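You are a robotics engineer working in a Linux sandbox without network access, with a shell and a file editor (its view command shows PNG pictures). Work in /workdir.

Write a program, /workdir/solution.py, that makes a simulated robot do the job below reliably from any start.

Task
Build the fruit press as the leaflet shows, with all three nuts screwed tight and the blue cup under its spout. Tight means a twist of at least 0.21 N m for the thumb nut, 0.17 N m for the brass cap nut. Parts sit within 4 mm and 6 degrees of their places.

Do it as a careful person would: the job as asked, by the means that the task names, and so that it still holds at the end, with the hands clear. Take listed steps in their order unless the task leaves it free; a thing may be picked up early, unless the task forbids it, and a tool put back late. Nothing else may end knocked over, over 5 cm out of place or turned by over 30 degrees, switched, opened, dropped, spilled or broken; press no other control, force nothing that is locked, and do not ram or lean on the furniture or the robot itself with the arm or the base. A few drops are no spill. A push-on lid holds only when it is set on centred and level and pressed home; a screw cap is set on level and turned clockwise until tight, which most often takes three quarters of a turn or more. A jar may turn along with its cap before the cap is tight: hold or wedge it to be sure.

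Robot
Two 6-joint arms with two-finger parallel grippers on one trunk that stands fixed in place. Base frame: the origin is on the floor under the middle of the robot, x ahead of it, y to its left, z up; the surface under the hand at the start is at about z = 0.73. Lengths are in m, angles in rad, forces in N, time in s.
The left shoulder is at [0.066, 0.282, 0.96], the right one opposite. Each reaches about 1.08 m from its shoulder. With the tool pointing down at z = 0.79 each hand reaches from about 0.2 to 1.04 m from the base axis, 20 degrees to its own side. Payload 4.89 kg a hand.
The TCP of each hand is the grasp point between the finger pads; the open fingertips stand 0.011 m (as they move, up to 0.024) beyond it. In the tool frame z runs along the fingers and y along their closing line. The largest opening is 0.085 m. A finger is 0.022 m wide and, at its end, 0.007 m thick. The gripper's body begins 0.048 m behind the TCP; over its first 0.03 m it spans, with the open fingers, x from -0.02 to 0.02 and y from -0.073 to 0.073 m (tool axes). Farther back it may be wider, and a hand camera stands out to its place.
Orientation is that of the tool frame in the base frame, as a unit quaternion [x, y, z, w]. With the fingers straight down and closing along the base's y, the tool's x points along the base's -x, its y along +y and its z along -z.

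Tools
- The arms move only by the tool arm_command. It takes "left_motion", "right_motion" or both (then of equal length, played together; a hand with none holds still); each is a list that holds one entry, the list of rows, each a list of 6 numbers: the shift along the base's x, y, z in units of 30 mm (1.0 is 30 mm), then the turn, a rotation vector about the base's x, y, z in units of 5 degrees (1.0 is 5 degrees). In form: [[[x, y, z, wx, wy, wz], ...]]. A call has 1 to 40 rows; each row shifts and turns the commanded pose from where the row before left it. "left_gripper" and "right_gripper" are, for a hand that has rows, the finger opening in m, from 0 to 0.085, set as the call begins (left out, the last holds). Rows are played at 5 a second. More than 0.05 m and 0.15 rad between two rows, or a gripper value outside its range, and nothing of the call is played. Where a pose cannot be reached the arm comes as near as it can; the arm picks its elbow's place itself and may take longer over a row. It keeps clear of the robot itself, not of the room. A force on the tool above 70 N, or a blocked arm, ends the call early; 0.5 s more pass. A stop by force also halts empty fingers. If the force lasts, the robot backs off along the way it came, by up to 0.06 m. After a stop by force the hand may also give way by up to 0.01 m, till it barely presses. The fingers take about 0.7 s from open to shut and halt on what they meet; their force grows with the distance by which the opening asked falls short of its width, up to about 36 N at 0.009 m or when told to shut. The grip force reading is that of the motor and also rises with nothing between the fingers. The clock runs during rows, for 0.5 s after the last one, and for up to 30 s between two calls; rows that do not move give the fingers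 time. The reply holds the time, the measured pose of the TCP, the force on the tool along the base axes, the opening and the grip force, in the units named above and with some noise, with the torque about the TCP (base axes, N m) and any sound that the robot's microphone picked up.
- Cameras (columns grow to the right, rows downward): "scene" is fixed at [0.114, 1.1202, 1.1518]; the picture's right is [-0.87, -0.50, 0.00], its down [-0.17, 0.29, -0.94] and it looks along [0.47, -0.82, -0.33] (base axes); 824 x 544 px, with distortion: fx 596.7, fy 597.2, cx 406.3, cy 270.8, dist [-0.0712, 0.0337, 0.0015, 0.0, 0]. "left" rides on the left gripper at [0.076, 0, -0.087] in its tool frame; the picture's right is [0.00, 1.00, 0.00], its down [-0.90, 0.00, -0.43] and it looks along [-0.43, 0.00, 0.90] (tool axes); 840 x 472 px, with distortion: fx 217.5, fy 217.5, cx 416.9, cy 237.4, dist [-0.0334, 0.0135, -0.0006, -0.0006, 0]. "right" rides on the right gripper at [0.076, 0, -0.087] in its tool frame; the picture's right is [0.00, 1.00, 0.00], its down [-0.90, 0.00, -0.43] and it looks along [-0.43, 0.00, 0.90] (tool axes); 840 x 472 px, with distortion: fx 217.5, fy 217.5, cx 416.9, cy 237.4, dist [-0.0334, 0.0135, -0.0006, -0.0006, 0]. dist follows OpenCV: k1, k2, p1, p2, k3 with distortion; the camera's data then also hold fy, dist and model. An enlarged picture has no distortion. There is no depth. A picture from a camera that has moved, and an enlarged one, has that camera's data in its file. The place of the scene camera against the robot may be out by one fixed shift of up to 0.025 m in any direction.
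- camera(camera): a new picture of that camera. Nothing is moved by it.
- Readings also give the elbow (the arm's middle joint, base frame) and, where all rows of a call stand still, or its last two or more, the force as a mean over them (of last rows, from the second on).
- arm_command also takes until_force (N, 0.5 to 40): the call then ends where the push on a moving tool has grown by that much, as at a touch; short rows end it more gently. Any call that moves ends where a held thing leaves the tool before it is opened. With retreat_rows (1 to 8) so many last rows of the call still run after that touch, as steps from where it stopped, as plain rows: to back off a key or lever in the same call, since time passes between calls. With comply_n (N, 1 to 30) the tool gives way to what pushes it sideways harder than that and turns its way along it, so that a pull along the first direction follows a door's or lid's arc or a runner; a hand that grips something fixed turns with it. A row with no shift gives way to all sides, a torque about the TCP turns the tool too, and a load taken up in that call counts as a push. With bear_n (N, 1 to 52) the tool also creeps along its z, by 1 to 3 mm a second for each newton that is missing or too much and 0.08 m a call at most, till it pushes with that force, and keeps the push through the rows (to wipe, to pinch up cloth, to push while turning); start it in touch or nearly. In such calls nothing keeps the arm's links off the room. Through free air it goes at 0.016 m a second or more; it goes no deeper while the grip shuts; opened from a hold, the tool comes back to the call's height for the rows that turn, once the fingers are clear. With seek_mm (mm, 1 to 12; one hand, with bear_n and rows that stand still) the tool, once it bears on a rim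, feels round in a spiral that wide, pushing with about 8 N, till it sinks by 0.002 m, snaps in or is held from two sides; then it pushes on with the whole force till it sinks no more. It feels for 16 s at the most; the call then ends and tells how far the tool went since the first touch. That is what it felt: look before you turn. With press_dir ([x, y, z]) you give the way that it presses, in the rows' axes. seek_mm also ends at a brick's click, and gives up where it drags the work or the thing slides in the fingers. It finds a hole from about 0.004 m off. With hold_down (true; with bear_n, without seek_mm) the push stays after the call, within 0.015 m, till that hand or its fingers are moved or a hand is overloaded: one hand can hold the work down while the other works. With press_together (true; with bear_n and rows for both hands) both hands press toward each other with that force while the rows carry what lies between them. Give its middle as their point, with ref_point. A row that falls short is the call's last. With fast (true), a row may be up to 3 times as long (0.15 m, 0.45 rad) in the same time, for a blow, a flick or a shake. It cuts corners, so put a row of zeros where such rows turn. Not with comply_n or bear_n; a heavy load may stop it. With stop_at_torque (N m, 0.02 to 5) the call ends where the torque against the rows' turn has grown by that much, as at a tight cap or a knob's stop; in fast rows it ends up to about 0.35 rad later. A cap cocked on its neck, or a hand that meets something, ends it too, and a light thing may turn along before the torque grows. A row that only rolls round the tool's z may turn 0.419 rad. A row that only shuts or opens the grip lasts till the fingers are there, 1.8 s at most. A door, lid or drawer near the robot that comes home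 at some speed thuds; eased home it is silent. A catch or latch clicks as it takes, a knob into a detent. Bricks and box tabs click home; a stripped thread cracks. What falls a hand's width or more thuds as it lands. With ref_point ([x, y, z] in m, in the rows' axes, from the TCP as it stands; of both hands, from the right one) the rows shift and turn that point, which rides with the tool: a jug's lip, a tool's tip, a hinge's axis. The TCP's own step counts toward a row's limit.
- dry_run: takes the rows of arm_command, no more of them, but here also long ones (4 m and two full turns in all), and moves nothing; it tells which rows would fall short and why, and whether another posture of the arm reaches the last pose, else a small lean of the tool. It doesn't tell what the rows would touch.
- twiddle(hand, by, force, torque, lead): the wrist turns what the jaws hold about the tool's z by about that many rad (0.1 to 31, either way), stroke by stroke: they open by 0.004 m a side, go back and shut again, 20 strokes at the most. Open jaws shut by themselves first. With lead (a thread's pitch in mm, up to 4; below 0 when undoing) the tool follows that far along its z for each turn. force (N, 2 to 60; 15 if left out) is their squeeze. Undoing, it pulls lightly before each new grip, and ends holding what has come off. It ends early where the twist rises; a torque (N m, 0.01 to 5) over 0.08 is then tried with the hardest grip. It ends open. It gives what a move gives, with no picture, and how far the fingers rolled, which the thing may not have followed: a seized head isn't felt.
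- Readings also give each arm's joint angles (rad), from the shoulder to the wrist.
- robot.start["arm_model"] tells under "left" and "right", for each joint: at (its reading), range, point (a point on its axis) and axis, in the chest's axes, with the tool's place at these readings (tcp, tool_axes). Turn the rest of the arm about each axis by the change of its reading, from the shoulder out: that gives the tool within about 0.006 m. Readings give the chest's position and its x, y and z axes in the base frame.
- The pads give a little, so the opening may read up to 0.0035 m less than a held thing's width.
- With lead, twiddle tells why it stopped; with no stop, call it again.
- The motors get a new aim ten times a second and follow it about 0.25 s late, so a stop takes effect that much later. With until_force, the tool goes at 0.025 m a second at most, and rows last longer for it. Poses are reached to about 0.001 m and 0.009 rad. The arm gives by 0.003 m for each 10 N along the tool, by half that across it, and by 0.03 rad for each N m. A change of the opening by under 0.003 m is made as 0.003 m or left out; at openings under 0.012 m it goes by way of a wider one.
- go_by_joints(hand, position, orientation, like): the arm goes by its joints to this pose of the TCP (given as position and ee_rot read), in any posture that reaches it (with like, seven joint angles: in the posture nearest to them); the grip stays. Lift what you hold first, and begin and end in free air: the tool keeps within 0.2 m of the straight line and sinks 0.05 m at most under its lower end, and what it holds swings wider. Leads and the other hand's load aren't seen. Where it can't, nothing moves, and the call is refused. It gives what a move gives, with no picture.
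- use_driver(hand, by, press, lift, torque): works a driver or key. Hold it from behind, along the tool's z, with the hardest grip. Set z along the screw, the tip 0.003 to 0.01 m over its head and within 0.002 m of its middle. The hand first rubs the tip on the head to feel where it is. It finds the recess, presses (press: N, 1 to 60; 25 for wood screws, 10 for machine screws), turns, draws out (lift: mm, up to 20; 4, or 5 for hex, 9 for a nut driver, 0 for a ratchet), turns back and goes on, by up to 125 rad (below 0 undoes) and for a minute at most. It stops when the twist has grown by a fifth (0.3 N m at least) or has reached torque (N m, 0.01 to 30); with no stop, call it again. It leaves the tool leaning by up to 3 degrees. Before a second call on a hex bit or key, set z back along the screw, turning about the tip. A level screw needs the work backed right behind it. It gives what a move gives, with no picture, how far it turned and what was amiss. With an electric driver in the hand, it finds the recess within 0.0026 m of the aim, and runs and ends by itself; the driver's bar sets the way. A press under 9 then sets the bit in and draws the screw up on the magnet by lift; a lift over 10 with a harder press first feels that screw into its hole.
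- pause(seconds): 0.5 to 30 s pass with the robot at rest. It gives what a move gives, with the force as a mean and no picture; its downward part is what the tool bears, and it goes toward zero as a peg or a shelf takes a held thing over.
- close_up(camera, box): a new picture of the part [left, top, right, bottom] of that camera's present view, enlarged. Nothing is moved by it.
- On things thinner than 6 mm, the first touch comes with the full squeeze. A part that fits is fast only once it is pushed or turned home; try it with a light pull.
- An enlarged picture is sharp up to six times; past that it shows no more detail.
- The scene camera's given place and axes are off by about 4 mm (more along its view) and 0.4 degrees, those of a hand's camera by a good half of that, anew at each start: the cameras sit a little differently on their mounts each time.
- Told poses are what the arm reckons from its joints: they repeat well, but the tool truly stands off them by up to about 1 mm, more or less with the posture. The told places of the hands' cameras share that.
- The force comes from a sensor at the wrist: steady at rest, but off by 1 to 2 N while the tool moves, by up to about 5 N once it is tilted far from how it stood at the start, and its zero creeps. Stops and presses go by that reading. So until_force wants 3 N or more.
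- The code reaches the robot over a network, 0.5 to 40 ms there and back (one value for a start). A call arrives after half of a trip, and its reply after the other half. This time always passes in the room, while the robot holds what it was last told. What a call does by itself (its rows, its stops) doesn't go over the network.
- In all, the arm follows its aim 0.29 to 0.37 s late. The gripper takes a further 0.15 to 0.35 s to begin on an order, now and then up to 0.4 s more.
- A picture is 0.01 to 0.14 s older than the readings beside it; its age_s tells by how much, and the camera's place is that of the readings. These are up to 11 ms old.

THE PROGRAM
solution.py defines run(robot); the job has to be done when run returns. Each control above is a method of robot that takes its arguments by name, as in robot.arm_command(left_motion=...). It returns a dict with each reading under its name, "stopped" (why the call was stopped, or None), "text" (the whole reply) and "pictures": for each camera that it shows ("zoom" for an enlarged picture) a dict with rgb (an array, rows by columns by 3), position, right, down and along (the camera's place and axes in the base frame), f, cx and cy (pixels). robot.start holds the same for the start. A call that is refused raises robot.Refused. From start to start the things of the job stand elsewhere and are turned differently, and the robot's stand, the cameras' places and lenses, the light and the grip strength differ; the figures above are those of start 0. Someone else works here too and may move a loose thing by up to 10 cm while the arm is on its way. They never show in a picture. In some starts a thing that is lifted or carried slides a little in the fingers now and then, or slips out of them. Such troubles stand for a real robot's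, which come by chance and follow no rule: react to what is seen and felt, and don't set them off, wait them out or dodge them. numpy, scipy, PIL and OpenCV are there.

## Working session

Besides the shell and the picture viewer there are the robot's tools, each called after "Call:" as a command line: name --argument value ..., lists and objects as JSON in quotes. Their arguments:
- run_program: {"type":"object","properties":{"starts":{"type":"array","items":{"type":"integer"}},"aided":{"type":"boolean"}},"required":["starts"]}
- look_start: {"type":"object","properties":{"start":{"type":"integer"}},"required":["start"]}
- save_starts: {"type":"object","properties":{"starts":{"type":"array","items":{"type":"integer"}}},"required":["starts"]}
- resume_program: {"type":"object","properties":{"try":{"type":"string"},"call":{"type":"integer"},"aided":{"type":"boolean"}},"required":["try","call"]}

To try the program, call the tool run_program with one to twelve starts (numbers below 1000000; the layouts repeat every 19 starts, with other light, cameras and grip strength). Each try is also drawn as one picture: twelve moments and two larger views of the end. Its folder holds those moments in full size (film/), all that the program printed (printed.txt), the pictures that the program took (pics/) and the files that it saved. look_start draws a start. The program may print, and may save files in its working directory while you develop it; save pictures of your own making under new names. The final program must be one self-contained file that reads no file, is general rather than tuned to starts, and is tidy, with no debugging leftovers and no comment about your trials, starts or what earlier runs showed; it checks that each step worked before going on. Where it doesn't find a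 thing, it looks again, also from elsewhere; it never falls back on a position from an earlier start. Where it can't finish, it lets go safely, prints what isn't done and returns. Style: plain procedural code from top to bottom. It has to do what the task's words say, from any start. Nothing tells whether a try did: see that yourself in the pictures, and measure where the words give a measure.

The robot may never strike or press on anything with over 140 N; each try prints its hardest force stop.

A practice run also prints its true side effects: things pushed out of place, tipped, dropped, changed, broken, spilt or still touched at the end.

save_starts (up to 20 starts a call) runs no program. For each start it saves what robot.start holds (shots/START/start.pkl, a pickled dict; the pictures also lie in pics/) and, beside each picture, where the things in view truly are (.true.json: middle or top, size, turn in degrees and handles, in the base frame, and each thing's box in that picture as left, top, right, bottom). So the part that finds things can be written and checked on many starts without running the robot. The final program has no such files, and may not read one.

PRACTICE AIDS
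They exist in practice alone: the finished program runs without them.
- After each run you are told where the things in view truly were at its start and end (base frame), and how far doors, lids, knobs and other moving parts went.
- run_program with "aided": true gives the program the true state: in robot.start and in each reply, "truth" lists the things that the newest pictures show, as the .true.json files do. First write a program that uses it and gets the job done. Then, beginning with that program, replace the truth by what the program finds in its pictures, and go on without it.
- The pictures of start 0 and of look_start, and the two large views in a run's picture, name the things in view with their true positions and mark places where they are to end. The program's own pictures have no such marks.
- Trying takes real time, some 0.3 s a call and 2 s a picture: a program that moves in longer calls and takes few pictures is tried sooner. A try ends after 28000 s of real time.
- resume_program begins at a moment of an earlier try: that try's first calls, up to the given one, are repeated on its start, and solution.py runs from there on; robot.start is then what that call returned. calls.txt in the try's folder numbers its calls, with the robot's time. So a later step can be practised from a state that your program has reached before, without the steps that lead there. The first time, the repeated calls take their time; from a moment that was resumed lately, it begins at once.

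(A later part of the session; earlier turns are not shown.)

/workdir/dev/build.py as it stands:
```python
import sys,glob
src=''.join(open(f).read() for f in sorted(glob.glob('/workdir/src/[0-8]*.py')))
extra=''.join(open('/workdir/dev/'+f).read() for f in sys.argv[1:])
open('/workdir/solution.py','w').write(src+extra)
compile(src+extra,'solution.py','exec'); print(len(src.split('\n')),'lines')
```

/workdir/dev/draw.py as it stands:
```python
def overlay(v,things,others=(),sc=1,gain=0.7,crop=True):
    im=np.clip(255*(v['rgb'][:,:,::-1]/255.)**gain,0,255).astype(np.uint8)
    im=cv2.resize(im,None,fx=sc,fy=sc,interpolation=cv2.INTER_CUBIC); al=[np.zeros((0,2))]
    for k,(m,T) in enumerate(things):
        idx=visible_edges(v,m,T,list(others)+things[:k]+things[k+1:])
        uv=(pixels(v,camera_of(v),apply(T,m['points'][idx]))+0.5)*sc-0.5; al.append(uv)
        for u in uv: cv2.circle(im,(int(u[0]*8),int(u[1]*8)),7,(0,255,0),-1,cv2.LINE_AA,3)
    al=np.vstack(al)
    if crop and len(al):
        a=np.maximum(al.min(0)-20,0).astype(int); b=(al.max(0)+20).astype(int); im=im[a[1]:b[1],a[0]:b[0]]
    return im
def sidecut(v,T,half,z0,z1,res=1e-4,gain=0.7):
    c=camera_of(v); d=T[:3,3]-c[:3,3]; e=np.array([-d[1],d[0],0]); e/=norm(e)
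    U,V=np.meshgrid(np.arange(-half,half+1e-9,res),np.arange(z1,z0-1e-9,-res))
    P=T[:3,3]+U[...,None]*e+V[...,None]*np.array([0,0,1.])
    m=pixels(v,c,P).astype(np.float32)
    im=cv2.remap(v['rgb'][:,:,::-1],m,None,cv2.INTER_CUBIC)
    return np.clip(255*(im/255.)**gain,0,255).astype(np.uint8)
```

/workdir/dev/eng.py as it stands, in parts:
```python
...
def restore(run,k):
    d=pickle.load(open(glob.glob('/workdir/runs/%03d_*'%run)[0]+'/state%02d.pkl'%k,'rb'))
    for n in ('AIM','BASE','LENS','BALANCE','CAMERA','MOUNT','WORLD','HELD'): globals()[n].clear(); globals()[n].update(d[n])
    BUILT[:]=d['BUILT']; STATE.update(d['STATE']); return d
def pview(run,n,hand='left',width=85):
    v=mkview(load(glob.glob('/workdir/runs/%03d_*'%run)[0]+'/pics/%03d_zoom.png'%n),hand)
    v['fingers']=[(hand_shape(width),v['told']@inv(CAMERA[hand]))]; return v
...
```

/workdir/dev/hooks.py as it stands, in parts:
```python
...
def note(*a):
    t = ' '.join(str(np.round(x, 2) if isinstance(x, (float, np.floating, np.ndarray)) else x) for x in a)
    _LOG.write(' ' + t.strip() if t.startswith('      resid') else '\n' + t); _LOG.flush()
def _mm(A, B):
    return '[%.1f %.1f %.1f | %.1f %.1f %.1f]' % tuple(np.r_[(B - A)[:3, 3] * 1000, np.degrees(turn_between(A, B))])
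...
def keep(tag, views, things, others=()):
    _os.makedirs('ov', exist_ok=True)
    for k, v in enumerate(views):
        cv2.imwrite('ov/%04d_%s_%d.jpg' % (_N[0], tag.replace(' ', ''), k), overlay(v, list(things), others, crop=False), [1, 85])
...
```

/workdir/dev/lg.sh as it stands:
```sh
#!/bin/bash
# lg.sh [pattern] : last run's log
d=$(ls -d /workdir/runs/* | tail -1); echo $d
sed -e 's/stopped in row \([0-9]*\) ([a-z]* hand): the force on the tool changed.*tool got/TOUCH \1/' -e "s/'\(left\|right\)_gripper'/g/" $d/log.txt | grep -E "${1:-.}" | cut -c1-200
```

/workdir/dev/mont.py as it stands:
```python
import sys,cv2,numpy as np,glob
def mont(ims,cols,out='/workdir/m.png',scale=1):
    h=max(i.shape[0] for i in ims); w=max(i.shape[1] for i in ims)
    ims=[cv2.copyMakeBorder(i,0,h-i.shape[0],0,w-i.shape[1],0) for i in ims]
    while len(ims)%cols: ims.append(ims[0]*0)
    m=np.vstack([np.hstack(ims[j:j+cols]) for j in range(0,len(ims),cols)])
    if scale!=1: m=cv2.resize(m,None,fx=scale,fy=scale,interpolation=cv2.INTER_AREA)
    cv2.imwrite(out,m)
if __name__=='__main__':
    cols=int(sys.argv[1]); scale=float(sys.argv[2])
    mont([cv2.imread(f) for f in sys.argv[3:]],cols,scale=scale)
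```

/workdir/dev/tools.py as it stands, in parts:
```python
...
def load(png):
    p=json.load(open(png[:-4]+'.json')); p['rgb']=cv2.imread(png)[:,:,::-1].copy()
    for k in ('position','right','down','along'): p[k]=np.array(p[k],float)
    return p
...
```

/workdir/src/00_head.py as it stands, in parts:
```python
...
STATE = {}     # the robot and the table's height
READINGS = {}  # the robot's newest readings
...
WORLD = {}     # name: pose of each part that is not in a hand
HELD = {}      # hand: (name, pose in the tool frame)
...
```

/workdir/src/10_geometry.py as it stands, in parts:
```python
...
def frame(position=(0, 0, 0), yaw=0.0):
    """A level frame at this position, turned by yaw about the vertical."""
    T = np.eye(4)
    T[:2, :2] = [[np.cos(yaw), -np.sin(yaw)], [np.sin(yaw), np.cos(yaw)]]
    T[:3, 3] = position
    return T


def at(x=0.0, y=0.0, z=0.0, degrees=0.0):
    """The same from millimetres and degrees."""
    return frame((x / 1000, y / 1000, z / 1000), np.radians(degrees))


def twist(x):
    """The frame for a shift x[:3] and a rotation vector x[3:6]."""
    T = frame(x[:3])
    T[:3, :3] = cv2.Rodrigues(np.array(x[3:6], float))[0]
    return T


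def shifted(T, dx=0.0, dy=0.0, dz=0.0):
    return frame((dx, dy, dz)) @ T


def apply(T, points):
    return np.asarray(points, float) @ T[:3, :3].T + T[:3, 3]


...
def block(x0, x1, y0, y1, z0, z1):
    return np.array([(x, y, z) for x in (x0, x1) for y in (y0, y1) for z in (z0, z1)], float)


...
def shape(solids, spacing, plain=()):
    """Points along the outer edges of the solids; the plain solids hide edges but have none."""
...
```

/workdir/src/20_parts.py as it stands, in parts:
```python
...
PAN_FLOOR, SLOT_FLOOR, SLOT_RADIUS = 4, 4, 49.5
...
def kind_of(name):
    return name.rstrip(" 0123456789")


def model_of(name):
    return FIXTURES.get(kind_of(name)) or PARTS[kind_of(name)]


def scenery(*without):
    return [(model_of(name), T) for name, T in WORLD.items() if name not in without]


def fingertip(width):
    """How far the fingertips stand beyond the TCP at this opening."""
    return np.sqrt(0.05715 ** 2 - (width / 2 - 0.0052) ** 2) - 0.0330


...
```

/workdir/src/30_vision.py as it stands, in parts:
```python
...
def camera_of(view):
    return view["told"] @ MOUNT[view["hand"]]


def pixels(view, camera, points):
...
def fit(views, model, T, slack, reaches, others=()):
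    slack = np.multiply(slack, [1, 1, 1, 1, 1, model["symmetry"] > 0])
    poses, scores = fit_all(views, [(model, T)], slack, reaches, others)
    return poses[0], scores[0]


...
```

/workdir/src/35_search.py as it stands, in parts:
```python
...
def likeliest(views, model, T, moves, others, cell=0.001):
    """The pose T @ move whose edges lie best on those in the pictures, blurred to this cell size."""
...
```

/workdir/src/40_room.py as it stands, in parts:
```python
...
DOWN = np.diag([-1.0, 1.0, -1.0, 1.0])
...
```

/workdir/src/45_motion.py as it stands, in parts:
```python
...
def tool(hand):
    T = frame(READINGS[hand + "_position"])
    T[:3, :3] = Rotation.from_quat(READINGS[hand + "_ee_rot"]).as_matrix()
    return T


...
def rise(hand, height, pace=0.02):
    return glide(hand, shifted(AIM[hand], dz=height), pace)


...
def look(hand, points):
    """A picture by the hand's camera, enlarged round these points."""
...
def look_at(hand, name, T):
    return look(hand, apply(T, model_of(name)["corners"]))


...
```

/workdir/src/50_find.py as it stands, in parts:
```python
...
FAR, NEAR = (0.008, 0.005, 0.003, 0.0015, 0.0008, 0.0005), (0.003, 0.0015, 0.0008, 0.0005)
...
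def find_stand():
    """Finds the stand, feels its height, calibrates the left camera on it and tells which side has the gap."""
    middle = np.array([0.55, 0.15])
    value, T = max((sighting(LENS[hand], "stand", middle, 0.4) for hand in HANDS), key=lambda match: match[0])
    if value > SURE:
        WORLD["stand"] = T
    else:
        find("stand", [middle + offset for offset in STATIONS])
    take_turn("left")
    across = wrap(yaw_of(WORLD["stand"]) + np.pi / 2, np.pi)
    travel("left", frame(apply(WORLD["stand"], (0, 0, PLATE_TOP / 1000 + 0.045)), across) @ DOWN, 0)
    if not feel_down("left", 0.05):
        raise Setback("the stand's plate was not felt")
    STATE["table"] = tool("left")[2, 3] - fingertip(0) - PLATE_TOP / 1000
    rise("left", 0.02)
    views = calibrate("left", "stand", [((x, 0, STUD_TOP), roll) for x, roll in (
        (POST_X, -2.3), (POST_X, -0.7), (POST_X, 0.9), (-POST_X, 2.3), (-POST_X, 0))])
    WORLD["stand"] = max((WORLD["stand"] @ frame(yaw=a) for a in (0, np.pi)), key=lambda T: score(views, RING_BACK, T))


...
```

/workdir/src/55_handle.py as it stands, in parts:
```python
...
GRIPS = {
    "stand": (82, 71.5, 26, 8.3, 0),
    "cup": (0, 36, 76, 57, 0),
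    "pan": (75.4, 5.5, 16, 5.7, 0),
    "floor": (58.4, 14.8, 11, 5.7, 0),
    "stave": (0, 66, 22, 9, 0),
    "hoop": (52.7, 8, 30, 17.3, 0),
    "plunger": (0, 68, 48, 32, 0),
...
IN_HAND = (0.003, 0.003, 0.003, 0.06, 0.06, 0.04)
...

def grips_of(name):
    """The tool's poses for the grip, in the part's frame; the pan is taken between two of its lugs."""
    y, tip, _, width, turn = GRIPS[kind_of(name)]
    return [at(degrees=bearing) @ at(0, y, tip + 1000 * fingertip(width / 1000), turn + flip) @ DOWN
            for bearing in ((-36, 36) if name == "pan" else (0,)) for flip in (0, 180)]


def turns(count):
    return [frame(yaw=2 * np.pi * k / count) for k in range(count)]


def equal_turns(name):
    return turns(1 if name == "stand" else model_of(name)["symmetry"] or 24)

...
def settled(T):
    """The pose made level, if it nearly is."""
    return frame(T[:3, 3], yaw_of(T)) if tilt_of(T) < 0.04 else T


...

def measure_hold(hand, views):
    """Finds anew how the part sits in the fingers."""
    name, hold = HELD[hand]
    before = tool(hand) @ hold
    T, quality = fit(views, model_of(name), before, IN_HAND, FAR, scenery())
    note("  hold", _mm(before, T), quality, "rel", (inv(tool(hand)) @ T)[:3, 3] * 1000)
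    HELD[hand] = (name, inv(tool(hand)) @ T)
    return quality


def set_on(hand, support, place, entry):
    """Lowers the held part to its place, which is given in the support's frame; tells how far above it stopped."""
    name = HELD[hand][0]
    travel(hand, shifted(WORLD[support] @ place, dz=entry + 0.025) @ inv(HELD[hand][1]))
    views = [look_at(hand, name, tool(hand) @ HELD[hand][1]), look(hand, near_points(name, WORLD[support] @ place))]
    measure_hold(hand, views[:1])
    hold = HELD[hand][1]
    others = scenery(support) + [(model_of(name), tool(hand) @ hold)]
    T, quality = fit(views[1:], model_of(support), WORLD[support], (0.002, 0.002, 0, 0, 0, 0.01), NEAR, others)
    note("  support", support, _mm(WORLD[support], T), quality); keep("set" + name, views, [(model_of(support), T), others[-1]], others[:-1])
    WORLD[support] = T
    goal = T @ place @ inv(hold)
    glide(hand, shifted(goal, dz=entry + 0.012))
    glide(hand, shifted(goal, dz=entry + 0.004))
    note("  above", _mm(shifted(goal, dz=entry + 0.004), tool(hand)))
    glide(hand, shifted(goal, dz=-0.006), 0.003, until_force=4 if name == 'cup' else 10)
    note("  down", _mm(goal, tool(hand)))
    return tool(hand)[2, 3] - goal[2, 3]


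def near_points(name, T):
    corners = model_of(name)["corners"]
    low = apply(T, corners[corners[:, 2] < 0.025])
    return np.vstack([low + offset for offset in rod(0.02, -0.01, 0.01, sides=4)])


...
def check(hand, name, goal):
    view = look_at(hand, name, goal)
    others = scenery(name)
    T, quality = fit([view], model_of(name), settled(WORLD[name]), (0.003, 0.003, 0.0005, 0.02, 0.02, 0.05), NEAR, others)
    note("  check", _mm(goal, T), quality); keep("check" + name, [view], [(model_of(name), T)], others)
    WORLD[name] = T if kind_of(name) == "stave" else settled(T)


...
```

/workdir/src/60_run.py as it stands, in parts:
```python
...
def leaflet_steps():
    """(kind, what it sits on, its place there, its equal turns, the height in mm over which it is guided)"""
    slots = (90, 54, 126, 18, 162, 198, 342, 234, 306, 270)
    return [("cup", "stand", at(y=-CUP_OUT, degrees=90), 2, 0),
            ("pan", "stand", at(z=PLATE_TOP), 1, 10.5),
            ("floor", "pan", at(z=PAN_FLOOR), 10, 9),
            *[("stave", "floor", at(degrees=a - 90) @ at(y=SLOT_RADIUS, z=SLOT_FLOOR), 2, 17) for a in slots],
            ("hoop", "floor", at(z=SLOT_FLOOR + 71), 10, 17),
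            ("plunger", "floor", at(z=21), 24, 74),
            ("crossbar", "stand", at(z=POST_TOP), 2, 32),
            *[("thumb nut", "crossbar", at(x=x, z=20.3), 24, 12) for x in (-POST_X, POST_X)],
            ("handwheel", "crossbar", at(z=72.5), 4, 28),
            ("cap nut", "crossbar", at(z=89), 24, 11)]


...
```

```bash
cd /workdir && dev/lg.sh '==|SAG|fit|grip|until|g: 0.0}|rror|line' | sed 's/resid.*//'
```

```text
/workdir/runs/017_start17
== lean 12 [57.4  12.15] 6.51
  free fit floor [0.2 0.1 -0.3 | -0.1 0.1 0.2] z 4.66
  level fit [0.3 0.1 -0.5 | 0.0 0.0 0.2] z 4.53 0.47
    #83 171s arm l n=5 {'until_force': 6} [0.3813, 0.6958, 0.7709] F [-0.5, -0.3, 0.1] w 0.0108 0.1  
  at grip [-0.4 -0.4 0.4 | 0.1 0.1 -0.1]
    #84 173s arm l n=2 {g: 0.0} [0.3814, 0.6957, 0.7709] F [-0.2, -0.9, 0.2] w 0.006 28.0  
  gripped [-0.5 -0.0 0.1 | 0.0 0.2 -0.5] 0.46
   SAG [-0.6 0.1 0.7 | 0.2 0.0 0.1] 0.49 w 6.0
   SAG [-0.6 -0.2 0.9 | 1.1 0.1 -0.0] 0.5 w 6.0
   SAG [-1.0 -0.7 0.9 | 1.5 0.1 0.5] 0.48 w 5.7
    #99 190s arm l n=9 {'until_force': 6} [0.3816, 0.6954, 0.7711] F [0.5, -0.7, 0.1] w 0.0057 27.9 TOUCH 8 
== lean 8 [57.64 13.18] 5.96
  free fit floor [-0.1 0.5 0.3 | -0.0 0.1 0.9] z 4.75
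  level fit [-0.1 0.5 0.3 | 0.0 0.0 0.9] z 4.68 0.48
    #107 201s arm l n=5 {'until_force': 6} [0.3826, 0.6959, 0.7722] F [-0.1, -0.8, 0.6] w 0.0108 0.2  
  at grip [0.4 0.3 0.3 | -0.1 -0.1 -0.1]
    #108 203s arm l n=2 {g: 0.0} [0.3826, 0.6958, 0.7723] F [-0.5, -1.2, 0.7] w 0.0057 27.2  
  gripped [-0.8 0.3 0.0 | -0.0 0.2 -0.3] 0.44
   SAG [0.5 -0.4 0.6 | -0.2 0.3 0.0] 0.47 w 5.7
   SAG [0.4 0.1 1.1 | 0.1 0.3 -0.0] 0.47 w 5.7
   SAG [0.3 0.2 1.3 | 0.0 0.3 -0.0] 0.46 w 5.1
    #123 220s arm l n=9 {'until_force': 6} [0.3826, 0.6969, 0.7721] F [0.5, -1.0, 0.2] w 0.0051 26.9 TOUCH 8 
== lean 16 [57.11 11.11] 7.21
  free fit floor [-0.7 0.1 1.1 | -0.0 0.1 -0.1] z 4.66
  level fit [-0.6 0.1 1.0 | 0.0 0.0 -0.1] z 4.53 0.46
    #131 231s arm l n=6 {'until_force': 6} [0.3797, 0.6985, 0.7693] F [0.4, 0.2, -0.2] w 0.0108 0.1  
  at grip [-0.1 0.1 0.3 | 0.2 -0.1 -0.1]
    #132 233s arm l n=2 {g: 0.0} [0.3796, 0.6985, 0.7696] F [-0.3, -0.5, 0.2] w 0.0063 28.8  
  gripped [-0.6 0.3 0.8 | -0.5 -0.6 -0.4] 0.45
  File "solution.py", line 1201, in run
  File "<string>", line 15, in <module>
  File "solution.py", line 1038, in pick
```

```bash
cd /workdir && dev/lg.sh | tail -12 | cut -c1-220
```

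```text
  at grip [-0.1 0.1 0.3 | 0.2 -0.1 -0.1]
    #132 233s arm l n=2 {g: 0.0} [0.3796, 0.6985, 0.7696] F [-0.3, -0.5, 0.2] w 0.0063 28.8  resid [-0.1 0.1 0.4 | 0.3 -0.0 -0.1]
  gripped [-0.6 0.3 0.8 | -0.5 -0.6 -0.4] 0.45
    #134 234s arm l n=5  [0.3799, 0.6985, 0.7992] F [0.0, -1.3, -1.3] w 0.0 23.3 stopped in row 5 (left hand): the held thing left the tool; the commanded pose is now the measured one resid [0.2 0.1 0
Traceback (most recent call last):
  File "solution.py", line 1201, in run
    if cfg.get('post'): exec(open('/workdir/dev/' + cfg['post']).read(), globals())
                        ~~~~^^^^^^^^^^^^^^^^^^^^^^^^^^^^^^^^^^^^^^^^^^^^^^^^^^^^^^^
  File "<string>", line 15, in <module>
  File "solution.py", line 1038, in pick
    raise Setback(f"the {kind_of(name)} did not stay in the fingers")
<run_path>.Setback: the floor did not stay in the fingers
```

```bash
cd /workdir && for d in runs/00[2-9]* runs/015*; do echo $d $(ls $d | tr '\n' ' '); grep -h -o "w 0.0 [0-9.]*" $d/log.txt 2>/dev/null | head -3 | tr '\n' ' '; grep -h -o "gripper_force: [0-9]\{2\}[0-9.]*" $d/printed.txt | head -3| tr '\n' ' '; echo; done; python - <<'E'
import pickle,re
for i in range(4):
    s=pickle.load(open(f'/workdir/shots/{i}/start.pkl','rb')); print([k for k in s.keys()] if i==0 else '', re.findall(r'about \d+ N',s.get('text','')))
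E
```

```text
runs/002_start0 calls.txt film film.png pics printed.txt solution.py

runs/003_start4 pics

runs/004_start4 calls.txt film film.png pics printed.txt solution.py

runs/005_start4 calls.txt film film.png pics printed.txt solution.py

runs/006_start17 D.pkl calls.txt film film.png pics printed.txt solution.py

runs/007_start17 D.pkl calls.txt film film.png log.txt pics printed.txt solution.py

runs/008_start17 calls.txt film film.png log.txt pics printed.txt solution.py

runs/009_start0 D.pkl calls.txt film film.png log.txt pics printed.txt solution.py
w 0.0 28.2 w 0.0 28.4 w 0.0 28.2 
runs/009_start1 D.pkl calls.txt film film.png log.txt pics printed.txt solution.py
w 0.0 19.2 w 0.0 19.3 w 0.0 19.1 
runs/009_start13 D.pkl calls.txt film film.png log.txt pics printed.txt solution.py
w 0.0 25.1 w 0.0 25.0 w 0.0 24.6 
runs/015_start17 calls.txt film film.png log.txt ov pics printed.txt solution.py state00.pkl state01.pkl
w 0.0 22.7 w 0.0 23.5 w 0.0 22.9 
['stopped', 'text', 'time', 'left_position', 'left_ee_rot', 'left_wrist_force', 'left_wrist_torque', 'left_width', 'left_gripper_force', 'left_joint angles', 'left_elbow', 'right_position', 'right_ee_rot', 'right_wrist_force', 'right_wrist_torque', 'right_width', 'right_gripper_force', 'right_joint angles', 'right_elbow', 'chest position', 'chest axes', 'pictures', 'arm_model'] []
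 []
 []
 []grep: runs/003_start4/printed.txt: No such file or directory
```

```bash
cd /workdir && python - <<'E'
p='src/55_handle.py'; s=open(p).read()
s=s.replace('''"floor": (58.4, 14.8, 11, 5.7, 0),''','''"floor": (-57.6, 15.2, 11, 5.7, 0),''').replace('''"hoop": (52.7, 8, 30, 17.3, 0),''','''"hoop": (52.7, 10, 26, 17.3, 0),''')
a=s.index('def grips_of'); b=s.index('def turns')
s=s[:a]+'''def grips_of(name):
    """The tool's poses for the grip, in the part's frame.

    The pan is taken between two of its lugs. A finger gets only 6 mm into a slot of the floor; leaning outward puts
    the other one lower on the wall, by as much as lets the squeeze balance the floor's weight."""
    y, tip, _, width, turn = GRIPS[kind_of(name)]
    lean = np.clip((155 / STATE["squeeze"] - 3) / 17, 0.07, 0.24) if name == "floor" else 0
    return [at(degrees=bearing) @ at(0, y, tip - 14.5 * lean) @ twist((0, 0, 0, lean, 0, 0))
            @ at(0, 0, 1000 * fingertip(width / 1000), turn + flip) @ DOWN
            for bearing in ((-36, 36) if name == "pan" else (0,)) for flip in (0, 180)]


'''+s[b:]
a=s.index('def measure_hold'); b=s.index('def set_on')
s=s[:a]+'''def measure_hold(hand):
    """Finds anew how the part sits in the fingers."""
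    name, hold = HELD[hand]
    model, before, others = model_of(name), tool(hand) @ hold, scenery()
    views = [look(hand, np.vstack([apply(shifted(before, dz=dz), model["corners"]) for dz in (0, -0.008)]))]
    slides = [inv(hold) @ twist((0, 0, dz, rx, ry, 0)) @ hold for dz in np.arange(-0.002, 0.0125, 0.001)
              for rx in (-0.08, -0.04, 0, 0.04, 0.08) for ry in np.arange(-4, 5) * 0.035]
    T, quality = fit(views, model, before, IN_HAND, NEAR, others)
    T2, quality2 = fit(views, model, likeliest(views, model, before, slides, others, 0.0007), IN_HAND, NEAR, others)
    note("  hold", _mm(before, T), quality, _mm(before, T2), quality2, "rel", (inv(tool(hand)) @ T)[:3, 3] * 1000)
    if quality2 > quality + 0.05:
        T, quality = T2, quality2
    keep("hold" + name, views, [(model, T)], others)
    HELD[hand] = (name, inv(tool(hand)) @ T)
    return quality


'''+s[b:]
s=s.replace('''    views = [look_at(hand, name, tool(hand) @ HELD[hand][1]), look(hand, near_points(name, WORLD[support] @ place))]
    measure_hold(hand, views[:1])
''','''    measure_hold(hand)
    views = [look_at(hand, support, WORLD[support]), look(hand, near_points(name, WORLD[support] @ place))]
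''').replace("fit(views[1:], model_of(support)","fit(views, model_of(support)")
s=s.replace("settled(WORLD[name]), (0.003, 0.003, 0.0005, 0.02, 0.02, 0.05)","goal, (0.003, 0.003, 0.0005, 0.02, 0.02, 0.05)")
open(p,'w').write(s)
p='src/50_find.py'; s=open(p).read()
s=s.replace('''    rise("left", 0.02)
''','''    STATE["squeeze"] = 1.22 * READINGS["left_gripper_force"]
    rise("left", 0.02)
''')
open(p,'w').write(s)
p='src/60_run.py'; s=open(p).read()
s=s.replace('at(z=PAN_FLOOR), 10, 9)','at(z=PAN_FLOOR), 1, 9)')
open(p,'w').write(s)
E
echo '{"first":2,"last":5,"from":"016_start17","pre":"STATE[\"squeeze\"]=28; WORLD[\"pan\"]=WORLD[\"stand\"]@at(z=70)"}' > dev/cfg.json; python dev/build.py hooks.py x_steps.py
```

```text
1163 lines
```

Call:
resume_program --try "016_start17" --call 77

```text
start 17: the program ran to its end; ended at 276 s after 77 calls; force stops 0; side effects: none; picture: runs/018_start17/film.png
truly, at the start (base frame, m): fruit press stand middle [0.53, 0.25, 0.846], turned -92.0 degrees; tasting cup middle [0.406, 0.487, 0.762], turned -6.0 degrees; juice pan middle [0.606, 0.657, 0.746], turned -86.0 degrees; basket floor middle [0.435, 0.663, 0.745], turned -86.0 degrees; wooden stave middle [0.42, 0.047, 0.779], turned -90.0 degrees; wooden stave middle [0.42, -0.009, 0.779], turned -90.0 degrees; wooden stave middle [0.42, -0.065, 0.779], turned -90.0 degrees; wooden stave middle [0.42, -0.121, 0.779], turned -90.0 degrees; wooden stave middle [0.42, -0.177, 0.779], turned -90.0 degrees; wooden stave middle [0.49, 0.047, 0.779], turned -90.0 degrees; wooden stave middle [0.49, -0.009, 0.779], turned -90.0 degrees; wooden stave middle [0.49, -0.065, 0.779], turned -90.0 degrees; wooden stave middle [0.49, -0.121, 0.779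], turned -90.0 degrees; wooden stave middle [0.49, -0.177, 0.779], turned -90.0 degrees; basket hoop middle [0.521, 0.494, 0.745], turned -86.0 degrees; press plunger middle [0.664, 0.498, 0.78], turned -86.0 degrees
truly, at the end (base frame, m): fruit press stand middle [0.53, 0.25, 0.846], turned -92.0 degrees; tasting cup middle [0.405, 0.253, 0.757], turned -38.0 degrees; juice pan middle [0.51, 0.251, 0.811], turned -91.0 degrees; basket floor middle [0.531, 0.25, 0.814], turned -55.0 degrees; wooden stave middle [0.58, 0.249, 0.853], turned -91.0 degrees; wooden stave middle [0.57, 0.22, 0.853], turned 55.0 degrees; wooden stave middle [0.42, -0.065, 0.779], turned -90.0 degrees; wooden stave middle [0.42, -0.121, 0.779], turned -90.0 degrees; wooden stave middle [0.42, -0.177, 0.779], turned -90.0 degrees; wooden stave middle [0.571, 0.279, 0.853], turned 124.0 degrees; wooden stave middle [0.49, -0.009, 0.779], turned -90.0 degrees; wooden stave middle [0.49, -0.065, 0.779], turned -90.0 degrees; wooden stave middle [0.49, -0.121, 0.779], turned -90.0 degrees; wooden stave middle [0.49, -0.177, 0.779], turned -90.0 degrees; basket hoop middle [0.521, 0.494, 0.745], turned -86.0 degrees; press plunger middle [0.664, 0.498, 0.78], turned -86.0 degrees
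```

```bash
cd /workdir && dev/lg.sh '^[^ ]|^  [^ ]|until|g: 0.0}|stopped' | sed 's/resid.*//'
```

```text
/workdir/runs/018_start17
STEP 2 after call 77 real 0
== floor left call 77 rolls -0.11 1.63
  free fit floor [0.1 0.1 -0.2 | -0.1 0.1 0.3] z 4.79
  level fit [0.2 0.1 -0.3 | 0.0 0.0 0.3] z 4.66 0.47
  above [0.4 -0.3 -0.0 | -0.1 -0.0 0.1]
    #83 171s arm l n=4 {'until_force': 6} [0.3822, 0.6963, 0.7719] F [-0.6, -0.5, 2.0] w 0.0108 0.1  
  at grip [-0.3 0.9 0.2 | -0.1 -0.0 0.1]
    #84 173s arm l n=2 {g: 0.0} [0.3822, 0.6962, 0.772] F [-0.1, -1.3, 0.2] w 0.0057 27.7  
  gripped [-1.0 0.4 -0.1 | 0.0 0.2 -0.2] 0.45
  hold [-0.5 -0.8 -0.8 | 2.1 1.8 -0.8] 0.23 [-2.0 0.3 -8.9 | 0.2 6.5 -0.1] 0.44 rel [  1.42 -54.06  46.53]
  support pan [0.5 -0.3 0.0 | 0.0 0.0 0.3] 0.62
  above [-0.2 0.1 0.6 | 0.2 -0.1 -0.1]
    #93 185s arm l n=8 {'until_force': 10} [0.4677, 0.2521, 0.8426] F [-0.4, -0.3, -0.4] w 0.0057 27.7 TOUCH 8 
  down [0.5 0.3 -0.6 | 0.2 -0.3 -0.1]
  check [-0.5 0.1 -0.2 | -0.1 0.1 0.1] 0.43
STEP 3 after call 96 real 37
== stave 9 left call 96 rolls -1.03 -1.52
  free fit stave 9 [1.0 -0.1 -1.5 | -0.1 -0.1 0.0] z 3.49
  level fit [1.0 -0.0 -1.5 | 0.0 0.0 -0.0] z 3.47 0.85
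  above [-0.8 -0.3 -0.1 | -0.2 -0.1 0.2]
    #103 203s arm l n=8 {'until_force': 6} [0.4203, 0.0472, 0.824] F [-0.5, -0.8, 0.0] w 0.0219 0.0  
  at grip [0.3 -0.1 0.2 | -0.2 -0.1 0.2]
    #104 205s arm l n=2 {g: 0.0} [0.4203, 0.0472, 0.824] F [-0.7, -0.9, 0.1] w 0.0087 28.5  
  gripped [-0.5 2.8 0.2 | 1.2 0.1 -1.9] 0.76
  hold [0.1 -1.7 0.8 | -1.6 -0.1 -0.2] 0.82 [0.3 -4.3 -5.5 | -4.2 -0.2 -0.2] 0.78 rel [ 1.56 -0.85 89.34]
  support floor [0.1 0.3 0.0 | 0.0 0.0 -0.0] 0.49
  above [0.5 0.0 0.3 | 0.2 -0.1 -0.1]
    #113 216s arm l n=11 {'until_force': 10} [0.5818, 0.2477, 0.9018] F [0.2, -0.1, 1.0] w 0.0087 28.6 stopped in row 10 (left hand): the force on the tool changed by as much as was asked; the command
  down [0.9 0.0 4.4 | 0.2 -0.1 -0.1]
  check [0.2 1.3 0.9 | 1.1 0.3 1.5] 0.86
STEP 4 after call 116 real 76
== stave 8 left call 116 rolls -0.94 1.04
  free fit stave 8 [0.9 -0.1 -1.9 | -0.0 -0.0 0.1] z 3.09
  level fit [0.9 -0.1 -1.9 | 0.0 0.0 0.1] z 3.09 0.83
  above [0.3 -0.3 -0.3 | -0.1 -0.2 0.0]
    #122 229s arm l n=8 {'until_force': 6} [0.4202, -0.0088, 0.8238] F [-0.2, -0.6, 0.4] w 0.0219 0.1  
  at grip [0.4 -0.0 0.4 | -0.1 -0.2 0.0]
    #123 230s arm l n=2 {g: 0.0} [0.4202, -0.0088, 0.8238] F [-0.3, -0.8, 0.4] w 0.0087 28.2  
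  gripped [-0.1 5.4 0.2 | 4.6 -0.2 -2.2] 0.63
  hold [0.2 0.9 -0.9 | -0.2 -0.1 -0.2] 0.6 [3.0 4.9 1.9 | 4.7 -3.4 -0.6] 0.73 rel [ 4.77 -0.55 91.28]
  support floor [0.4 -1.0 0.0 | 0.0 0.0 0.0] 0.54
  above [0.2 0.5 -0.5 | 0.2 0.3 0.1]
    #132 244s arm l n=10 {'until_force': 10} [0.5715, 0.2208, 0.898] F [-0.3, 0.0, 0.8] w 0.0087 28.7 stopped in row 10 (left hand): the force on the tool changed by as much as was asked; the commande
  down [0.8 -0.2 1.1 | 0.1 0.1 0.1]
  check [-1.3 -0.9 0.6 | -0.5 0.4 2.7] 0.85
STEP 5 after call 135 real 115
== stave 4 left call 135 rolls 2.05 -0.95
  free fit stave 4 [0.6 -0.0 -2.3 | -0.1 0.1 0.3] z 2.7
  level fit [0.8 0.1 -2.2 | 0.0 0.0 0.3] z 2.76 0.78
  above [-0.6 -0.2 0.4 | -0.0 0.2 -0.2]
    #141 257s arm l n=8 {'until_force': 6} [0.4897, 0.0468, 0.823] F [-0.5, -0.5, 0.4] w 0.0219 0.0  
  at grip [-0.1 -0.5 -0.1 | -0.0 0.2 -0.0]
    #142 259s arm l n=2 {g: 0.0} [0.4898, 0.0468, 0.823] F [-0.4, -0.7, 0.4] w 0.0087 28.9  
  gripped [-0.6 -1.7 0.3 | -0.9 -0.0 1.3] 0.75
  hold [0.8 -1.8 2.3 | -1.9 -1.4 0.5] 0.76 [0.8 -1.8 2.3 | -1.9 -1.4 0.5] 0.76 rel [-0.82  0.1  87.51]
  support floor [-0.8 0.5 0.0 | 0.0 0.0 0.4] 0.51
  above [0.4 0.6 0.2 | -0.1 -0.3 0.3]
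    #151 273s arm l n=11 {'until_force': 10} [0.5718, 0.2781, 0.8972] F [0.1, -0.6, 0.6] w 0.0087 29.1 stopped in row 11 (left hand): the force on the tool changed by as much as was asked; the command
  down [0.6 0.8 1.7 | -0.0 -0.4 0.3]
  check [-0.1 1.3 0.4 | -0.1 -0.0 -1.4] 0.82
STEP 6 after call 154 real 156
```

```bash
cd /workdir && ls runs/018_start17/ov | tr '\n' ' '; cd runs/018_start17/ov; python /workdir/dev/mont.py 3 0.75 0120_pickstave8_1.jpg 0124_gripstave8_0.jpg 0127_holdstave8_0.jpg 0129_setstave8_0.jpg 0129_setstave8_1.jpg 0135_checkstave8_0.jpg; python - <<'E'
import json
for t in json.load(open('/workdir/shots/17/pics/000_right.true.json'))['things']: print(t['name'],t.get('size'),t.get('centre'))
E
```

```text
0081_pickfloor_0.jpg 0081_pickfloor_1.jpg 0085_gripfloor_0.jpg 0088_holdfloor_0.jpg 0090_setfloor_0.jpg 0090_setfloor_1.jpg 0096_checkfloor_0.jpg 0101_pickstave9_0.jpg 0101_pickstave9_1.jpg 0105_gripstave9_0.jpg 0108_holdstave9_0.jpg 0110_setstave9_0.jpg 0110_setstave9_1.jpg 0116_checkstave9_0.jpg 0120_pickstave8_0.jpg 0120_pickstave8_1.jpg 0124_gripstave8_0.jpg 0127_holdstave8_0.jpg 0129_setstave8_0.jpg 0129_setstave8_1.jpg 0135_checkstave8_0.jpg 0139_pickstave4_0.jpg 0139_pickstave4_1.jpg 0143_gripstave4_0.jpg 0146_holdstave4_0.jpg 0148_setstave4_0.jpg 0148_setstave4_1.jpg 0154_checkstave4_0.jpg fruit press stand [0.256, 0.18, 0.232] [0.53, 0.25, 0.846]
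tasting cup [0.058, 0.058, 0.054] [0.406, 0.487, 0.762]
juice pan [0.156, 0.198, 0.022] [0.606, 0.657, 0.746]
basket floor [0.126, 0.12, 0.021] [0.435, 0.663, 0.745]
wooden stave [0.024, 0.009, 0.088] [0.42, 0.047, 0.779]
wooden stave [0.024, 0.009, 0.088] [0.42, -0.009, 0.779]
wooden stave [0.024, 0.009, 0.088] [0.42, -0.065, 0.779]
wooden stave [0.024, 0.009, 0.088] [0.42, -0.121, 0.779]
wooden stave [0.024, 0.009, 0.088] [0.42, -0.177, 0.779]
wooden stave [0.024, 0.009, 0.088] [0.49, 0.047, 0.779]
wooden stave [0.024, 0.009, 0.088] [0.49, -0.009, 0.779]
wooden stave [0.024, 0.009, 0.088] [0.49, -0.065, 0.779]
wooden stave [0.024, 0.009, 0.088] [0.49, -0.121, 0.779]
wooden stave [0.024, 0.009, 0.088] [0.49, -0.177, 0.779]
basket hoop [0.123, 0.123, 0.02] [0.521, 0.494, 0.745]
press plunger [0.085, 0.085, 0.091] [0.664, 0.498, 0.78]
```

View /workdir/m.png

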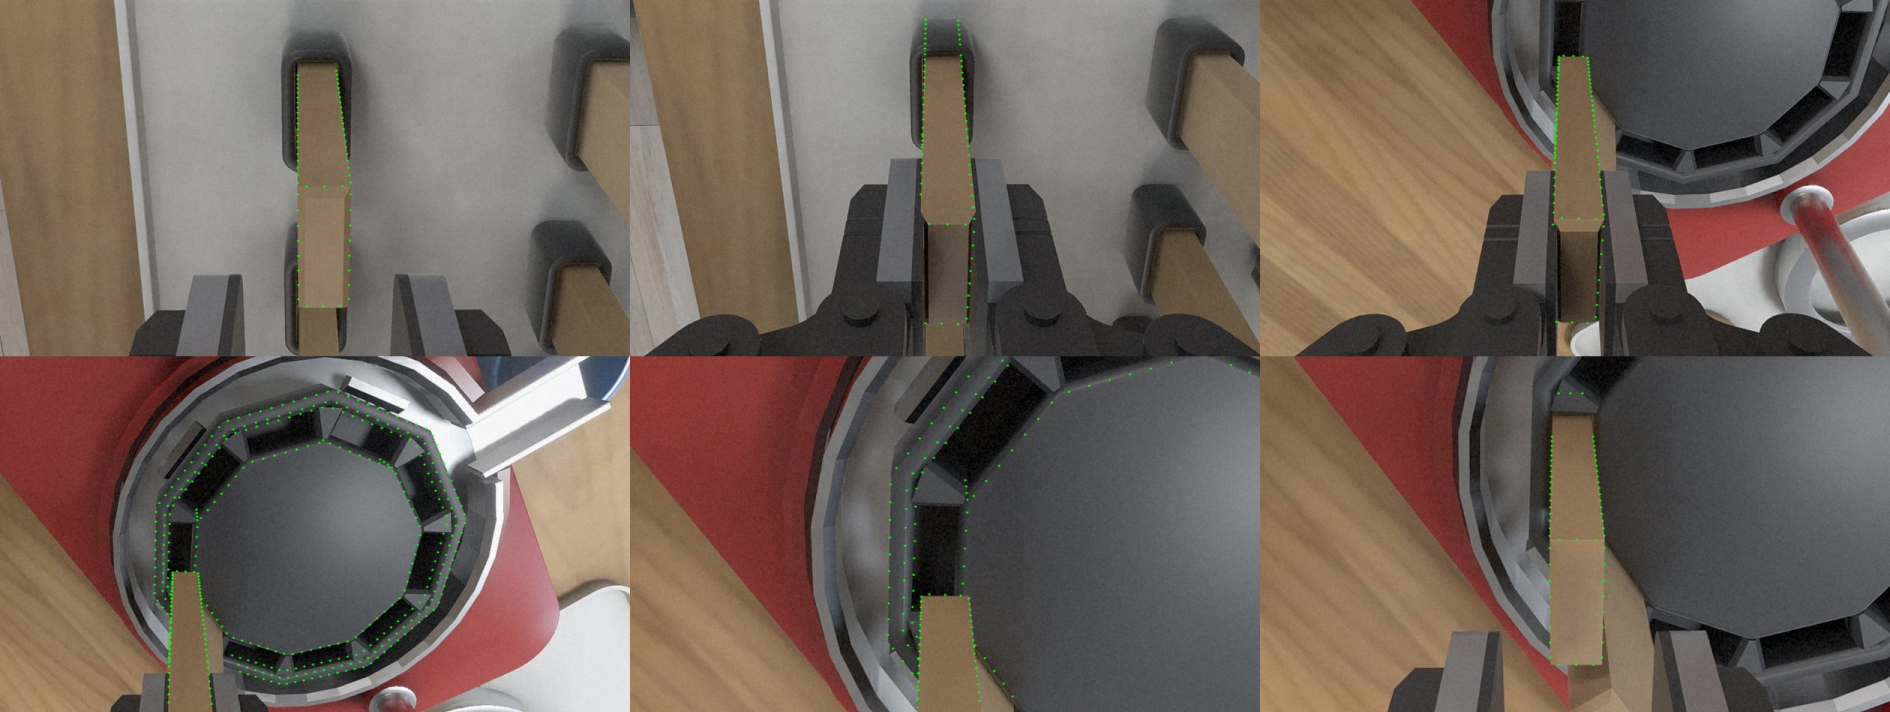

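```bash
cd /workdir && ls runs/018_start17/pics | grep png | tr '\n' ' '; cat > /tmp/a.py <<'E'
exec(open('/workdir/dev/eng.py').read())
restore(18,4)
fs=sorted(glob.glob('/workdir/runs/018_start17/pics/*_zoom.png')); ns=[int(f.split('/')[-1][:3]) for f in fs]
vs=[pview(18,n,width=22) for n in ns[14:16]]
def sh(a,b,h): return shape([np.vstack([block(-12,12,-4.5,4.5,0,88-h),block(-12+a,12-a,-4.5+b,4.5-b,0,88)])],1.5)
T0=WORLD['stave 8']; ims=[]
res=[]
for a in (0.01,1,1.5,2,3):
  for b in (1,1.5,2):
    for h in (1.5,2,3,4):
        m=sh(a,b,h); T,q=fit(vs,m,T0,(0.003,0.003,0,0,0,0.05),NEAR,scenery('stave 8')); res.append((round(q,3),a,b,h,_mm(T0,T),T,m))
res.sort(key=lambda r:-r[0])
for r in res[:6]: print(r[:5])
T,m=res[0][5:]
for v in vs:
    uv=pixels(v,camera_of(v),apply(T,[(0,0,0.086)]))[0].astype(int)*4
    for th in ([],[(m,T)]):
        im=overlay(v,th,scenery('stave 8'),sc=4,crop=False); ims.append(im[max(0,uv[1]-400):uv[1]+400,max(0,uv[0]-220):uv[0]+220])
mont(ims,4)
E
python /tmp/a.py
```

```text
098_zoom.png 100_zoom.png 102_zoom.png 107_zoom.png 111_zoom.png 112_zoom.png 113_zoom.png 119_zoom.png 123_zoom.png 125_zoom.png 129_zoom.png 133_zoom.png 134_zoom.png 135_zoom.png 142_zoom.png 144_zoom.png 146_zoom.png 151_zoom.png 154_zoom.png 155_zoom.png 156_zoom.png 163_zoom.png 165_zoom.png 167_zoom.png 172_zoom.png 175_zoom.png 176_zoom.png 177_zoom.png 184_zoom.png Traceback (most recent call last):
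  File "/tmp/a.py", line 11, in <module>
    m=sh(a,b,h); T,q=fit(vs,m,T0,(0.003,0.003,0,0,0,0.05),NEAR,scenery('stave 8')); res.append((round(q,3),a,b,h,_mm(T0,T),T,m))
                     ~~~^^^^^^^^^^^^^^^^^^^^^^^^^^^^^^^^^^^^^^^^^^^^^^^^^^^^^^^^^^
  File "/workdir/src/30_vision.py", line 128, in fit
    slack = np.multiply(slack, [1, 1, 1, 1, 1, model["symmetry"] > 0])
                                               ~~~~~^^^^^^^^^^^^
KeyError: 'symmetry'
```

View /workdir/m.png

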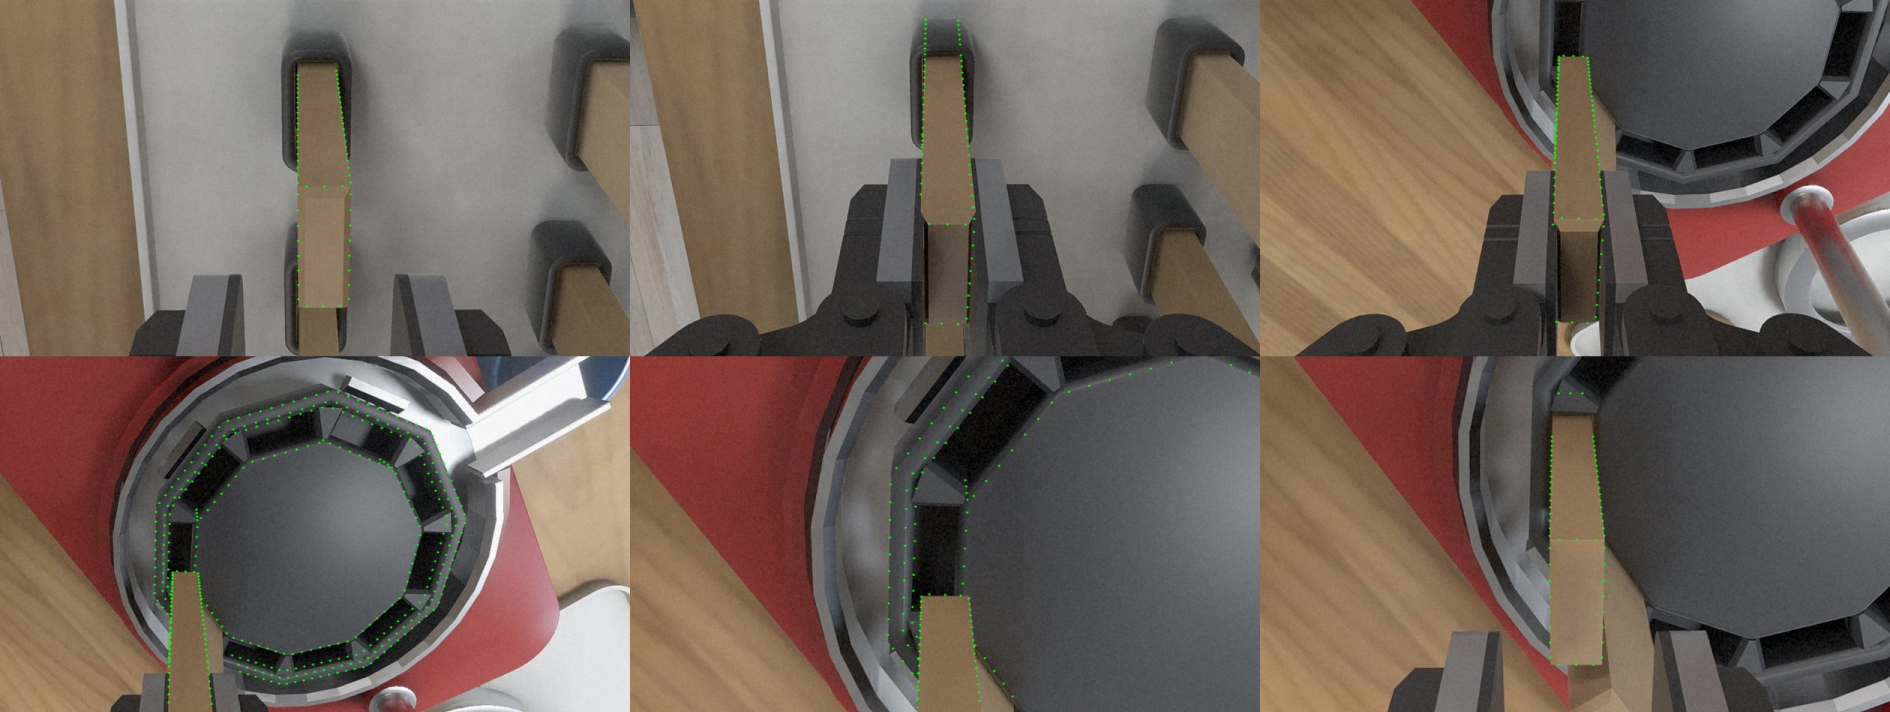

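```bash
cd /workdir && sed -i 's/def sh(a,b,h): return shape(\(.*\),1.5)/def sh(a,b,h): return part(shape(\1,1.5),"wood",88,2)/; s/ns\[14:16\]/(144,146)/' /tmp/a.py && python /tmp/a.py
```

```text
(np.float64(0.843), 1, 1, 2, '[0.8 -0.1 0.0 | 0.0 0.0 -0.1]')
(np.float64(0.82), 1, 1, 3, '[0.8 -0.1 0.0 | 0.0 0.0 -0.1]')
(np.float64(0.805), 1, 1, 4, '[0.8 -0.1 0.0 | 0.0 0.0 -0.1]')
(np.float64(0.793), 1.5, 1, 2, '[0.8 -0.1 0.0 | 0.0 0.0 -0.1]')
(np.float64(0.793), 3, 1, 1.5, '[0.8 -0.0 0.0 | 0.0 0.0 0.0]')
(np.float64(0.792), 1, 1, 1.5, '[0.8 -0.1 0.0 | 0.0 0.0 -0.0]')
```

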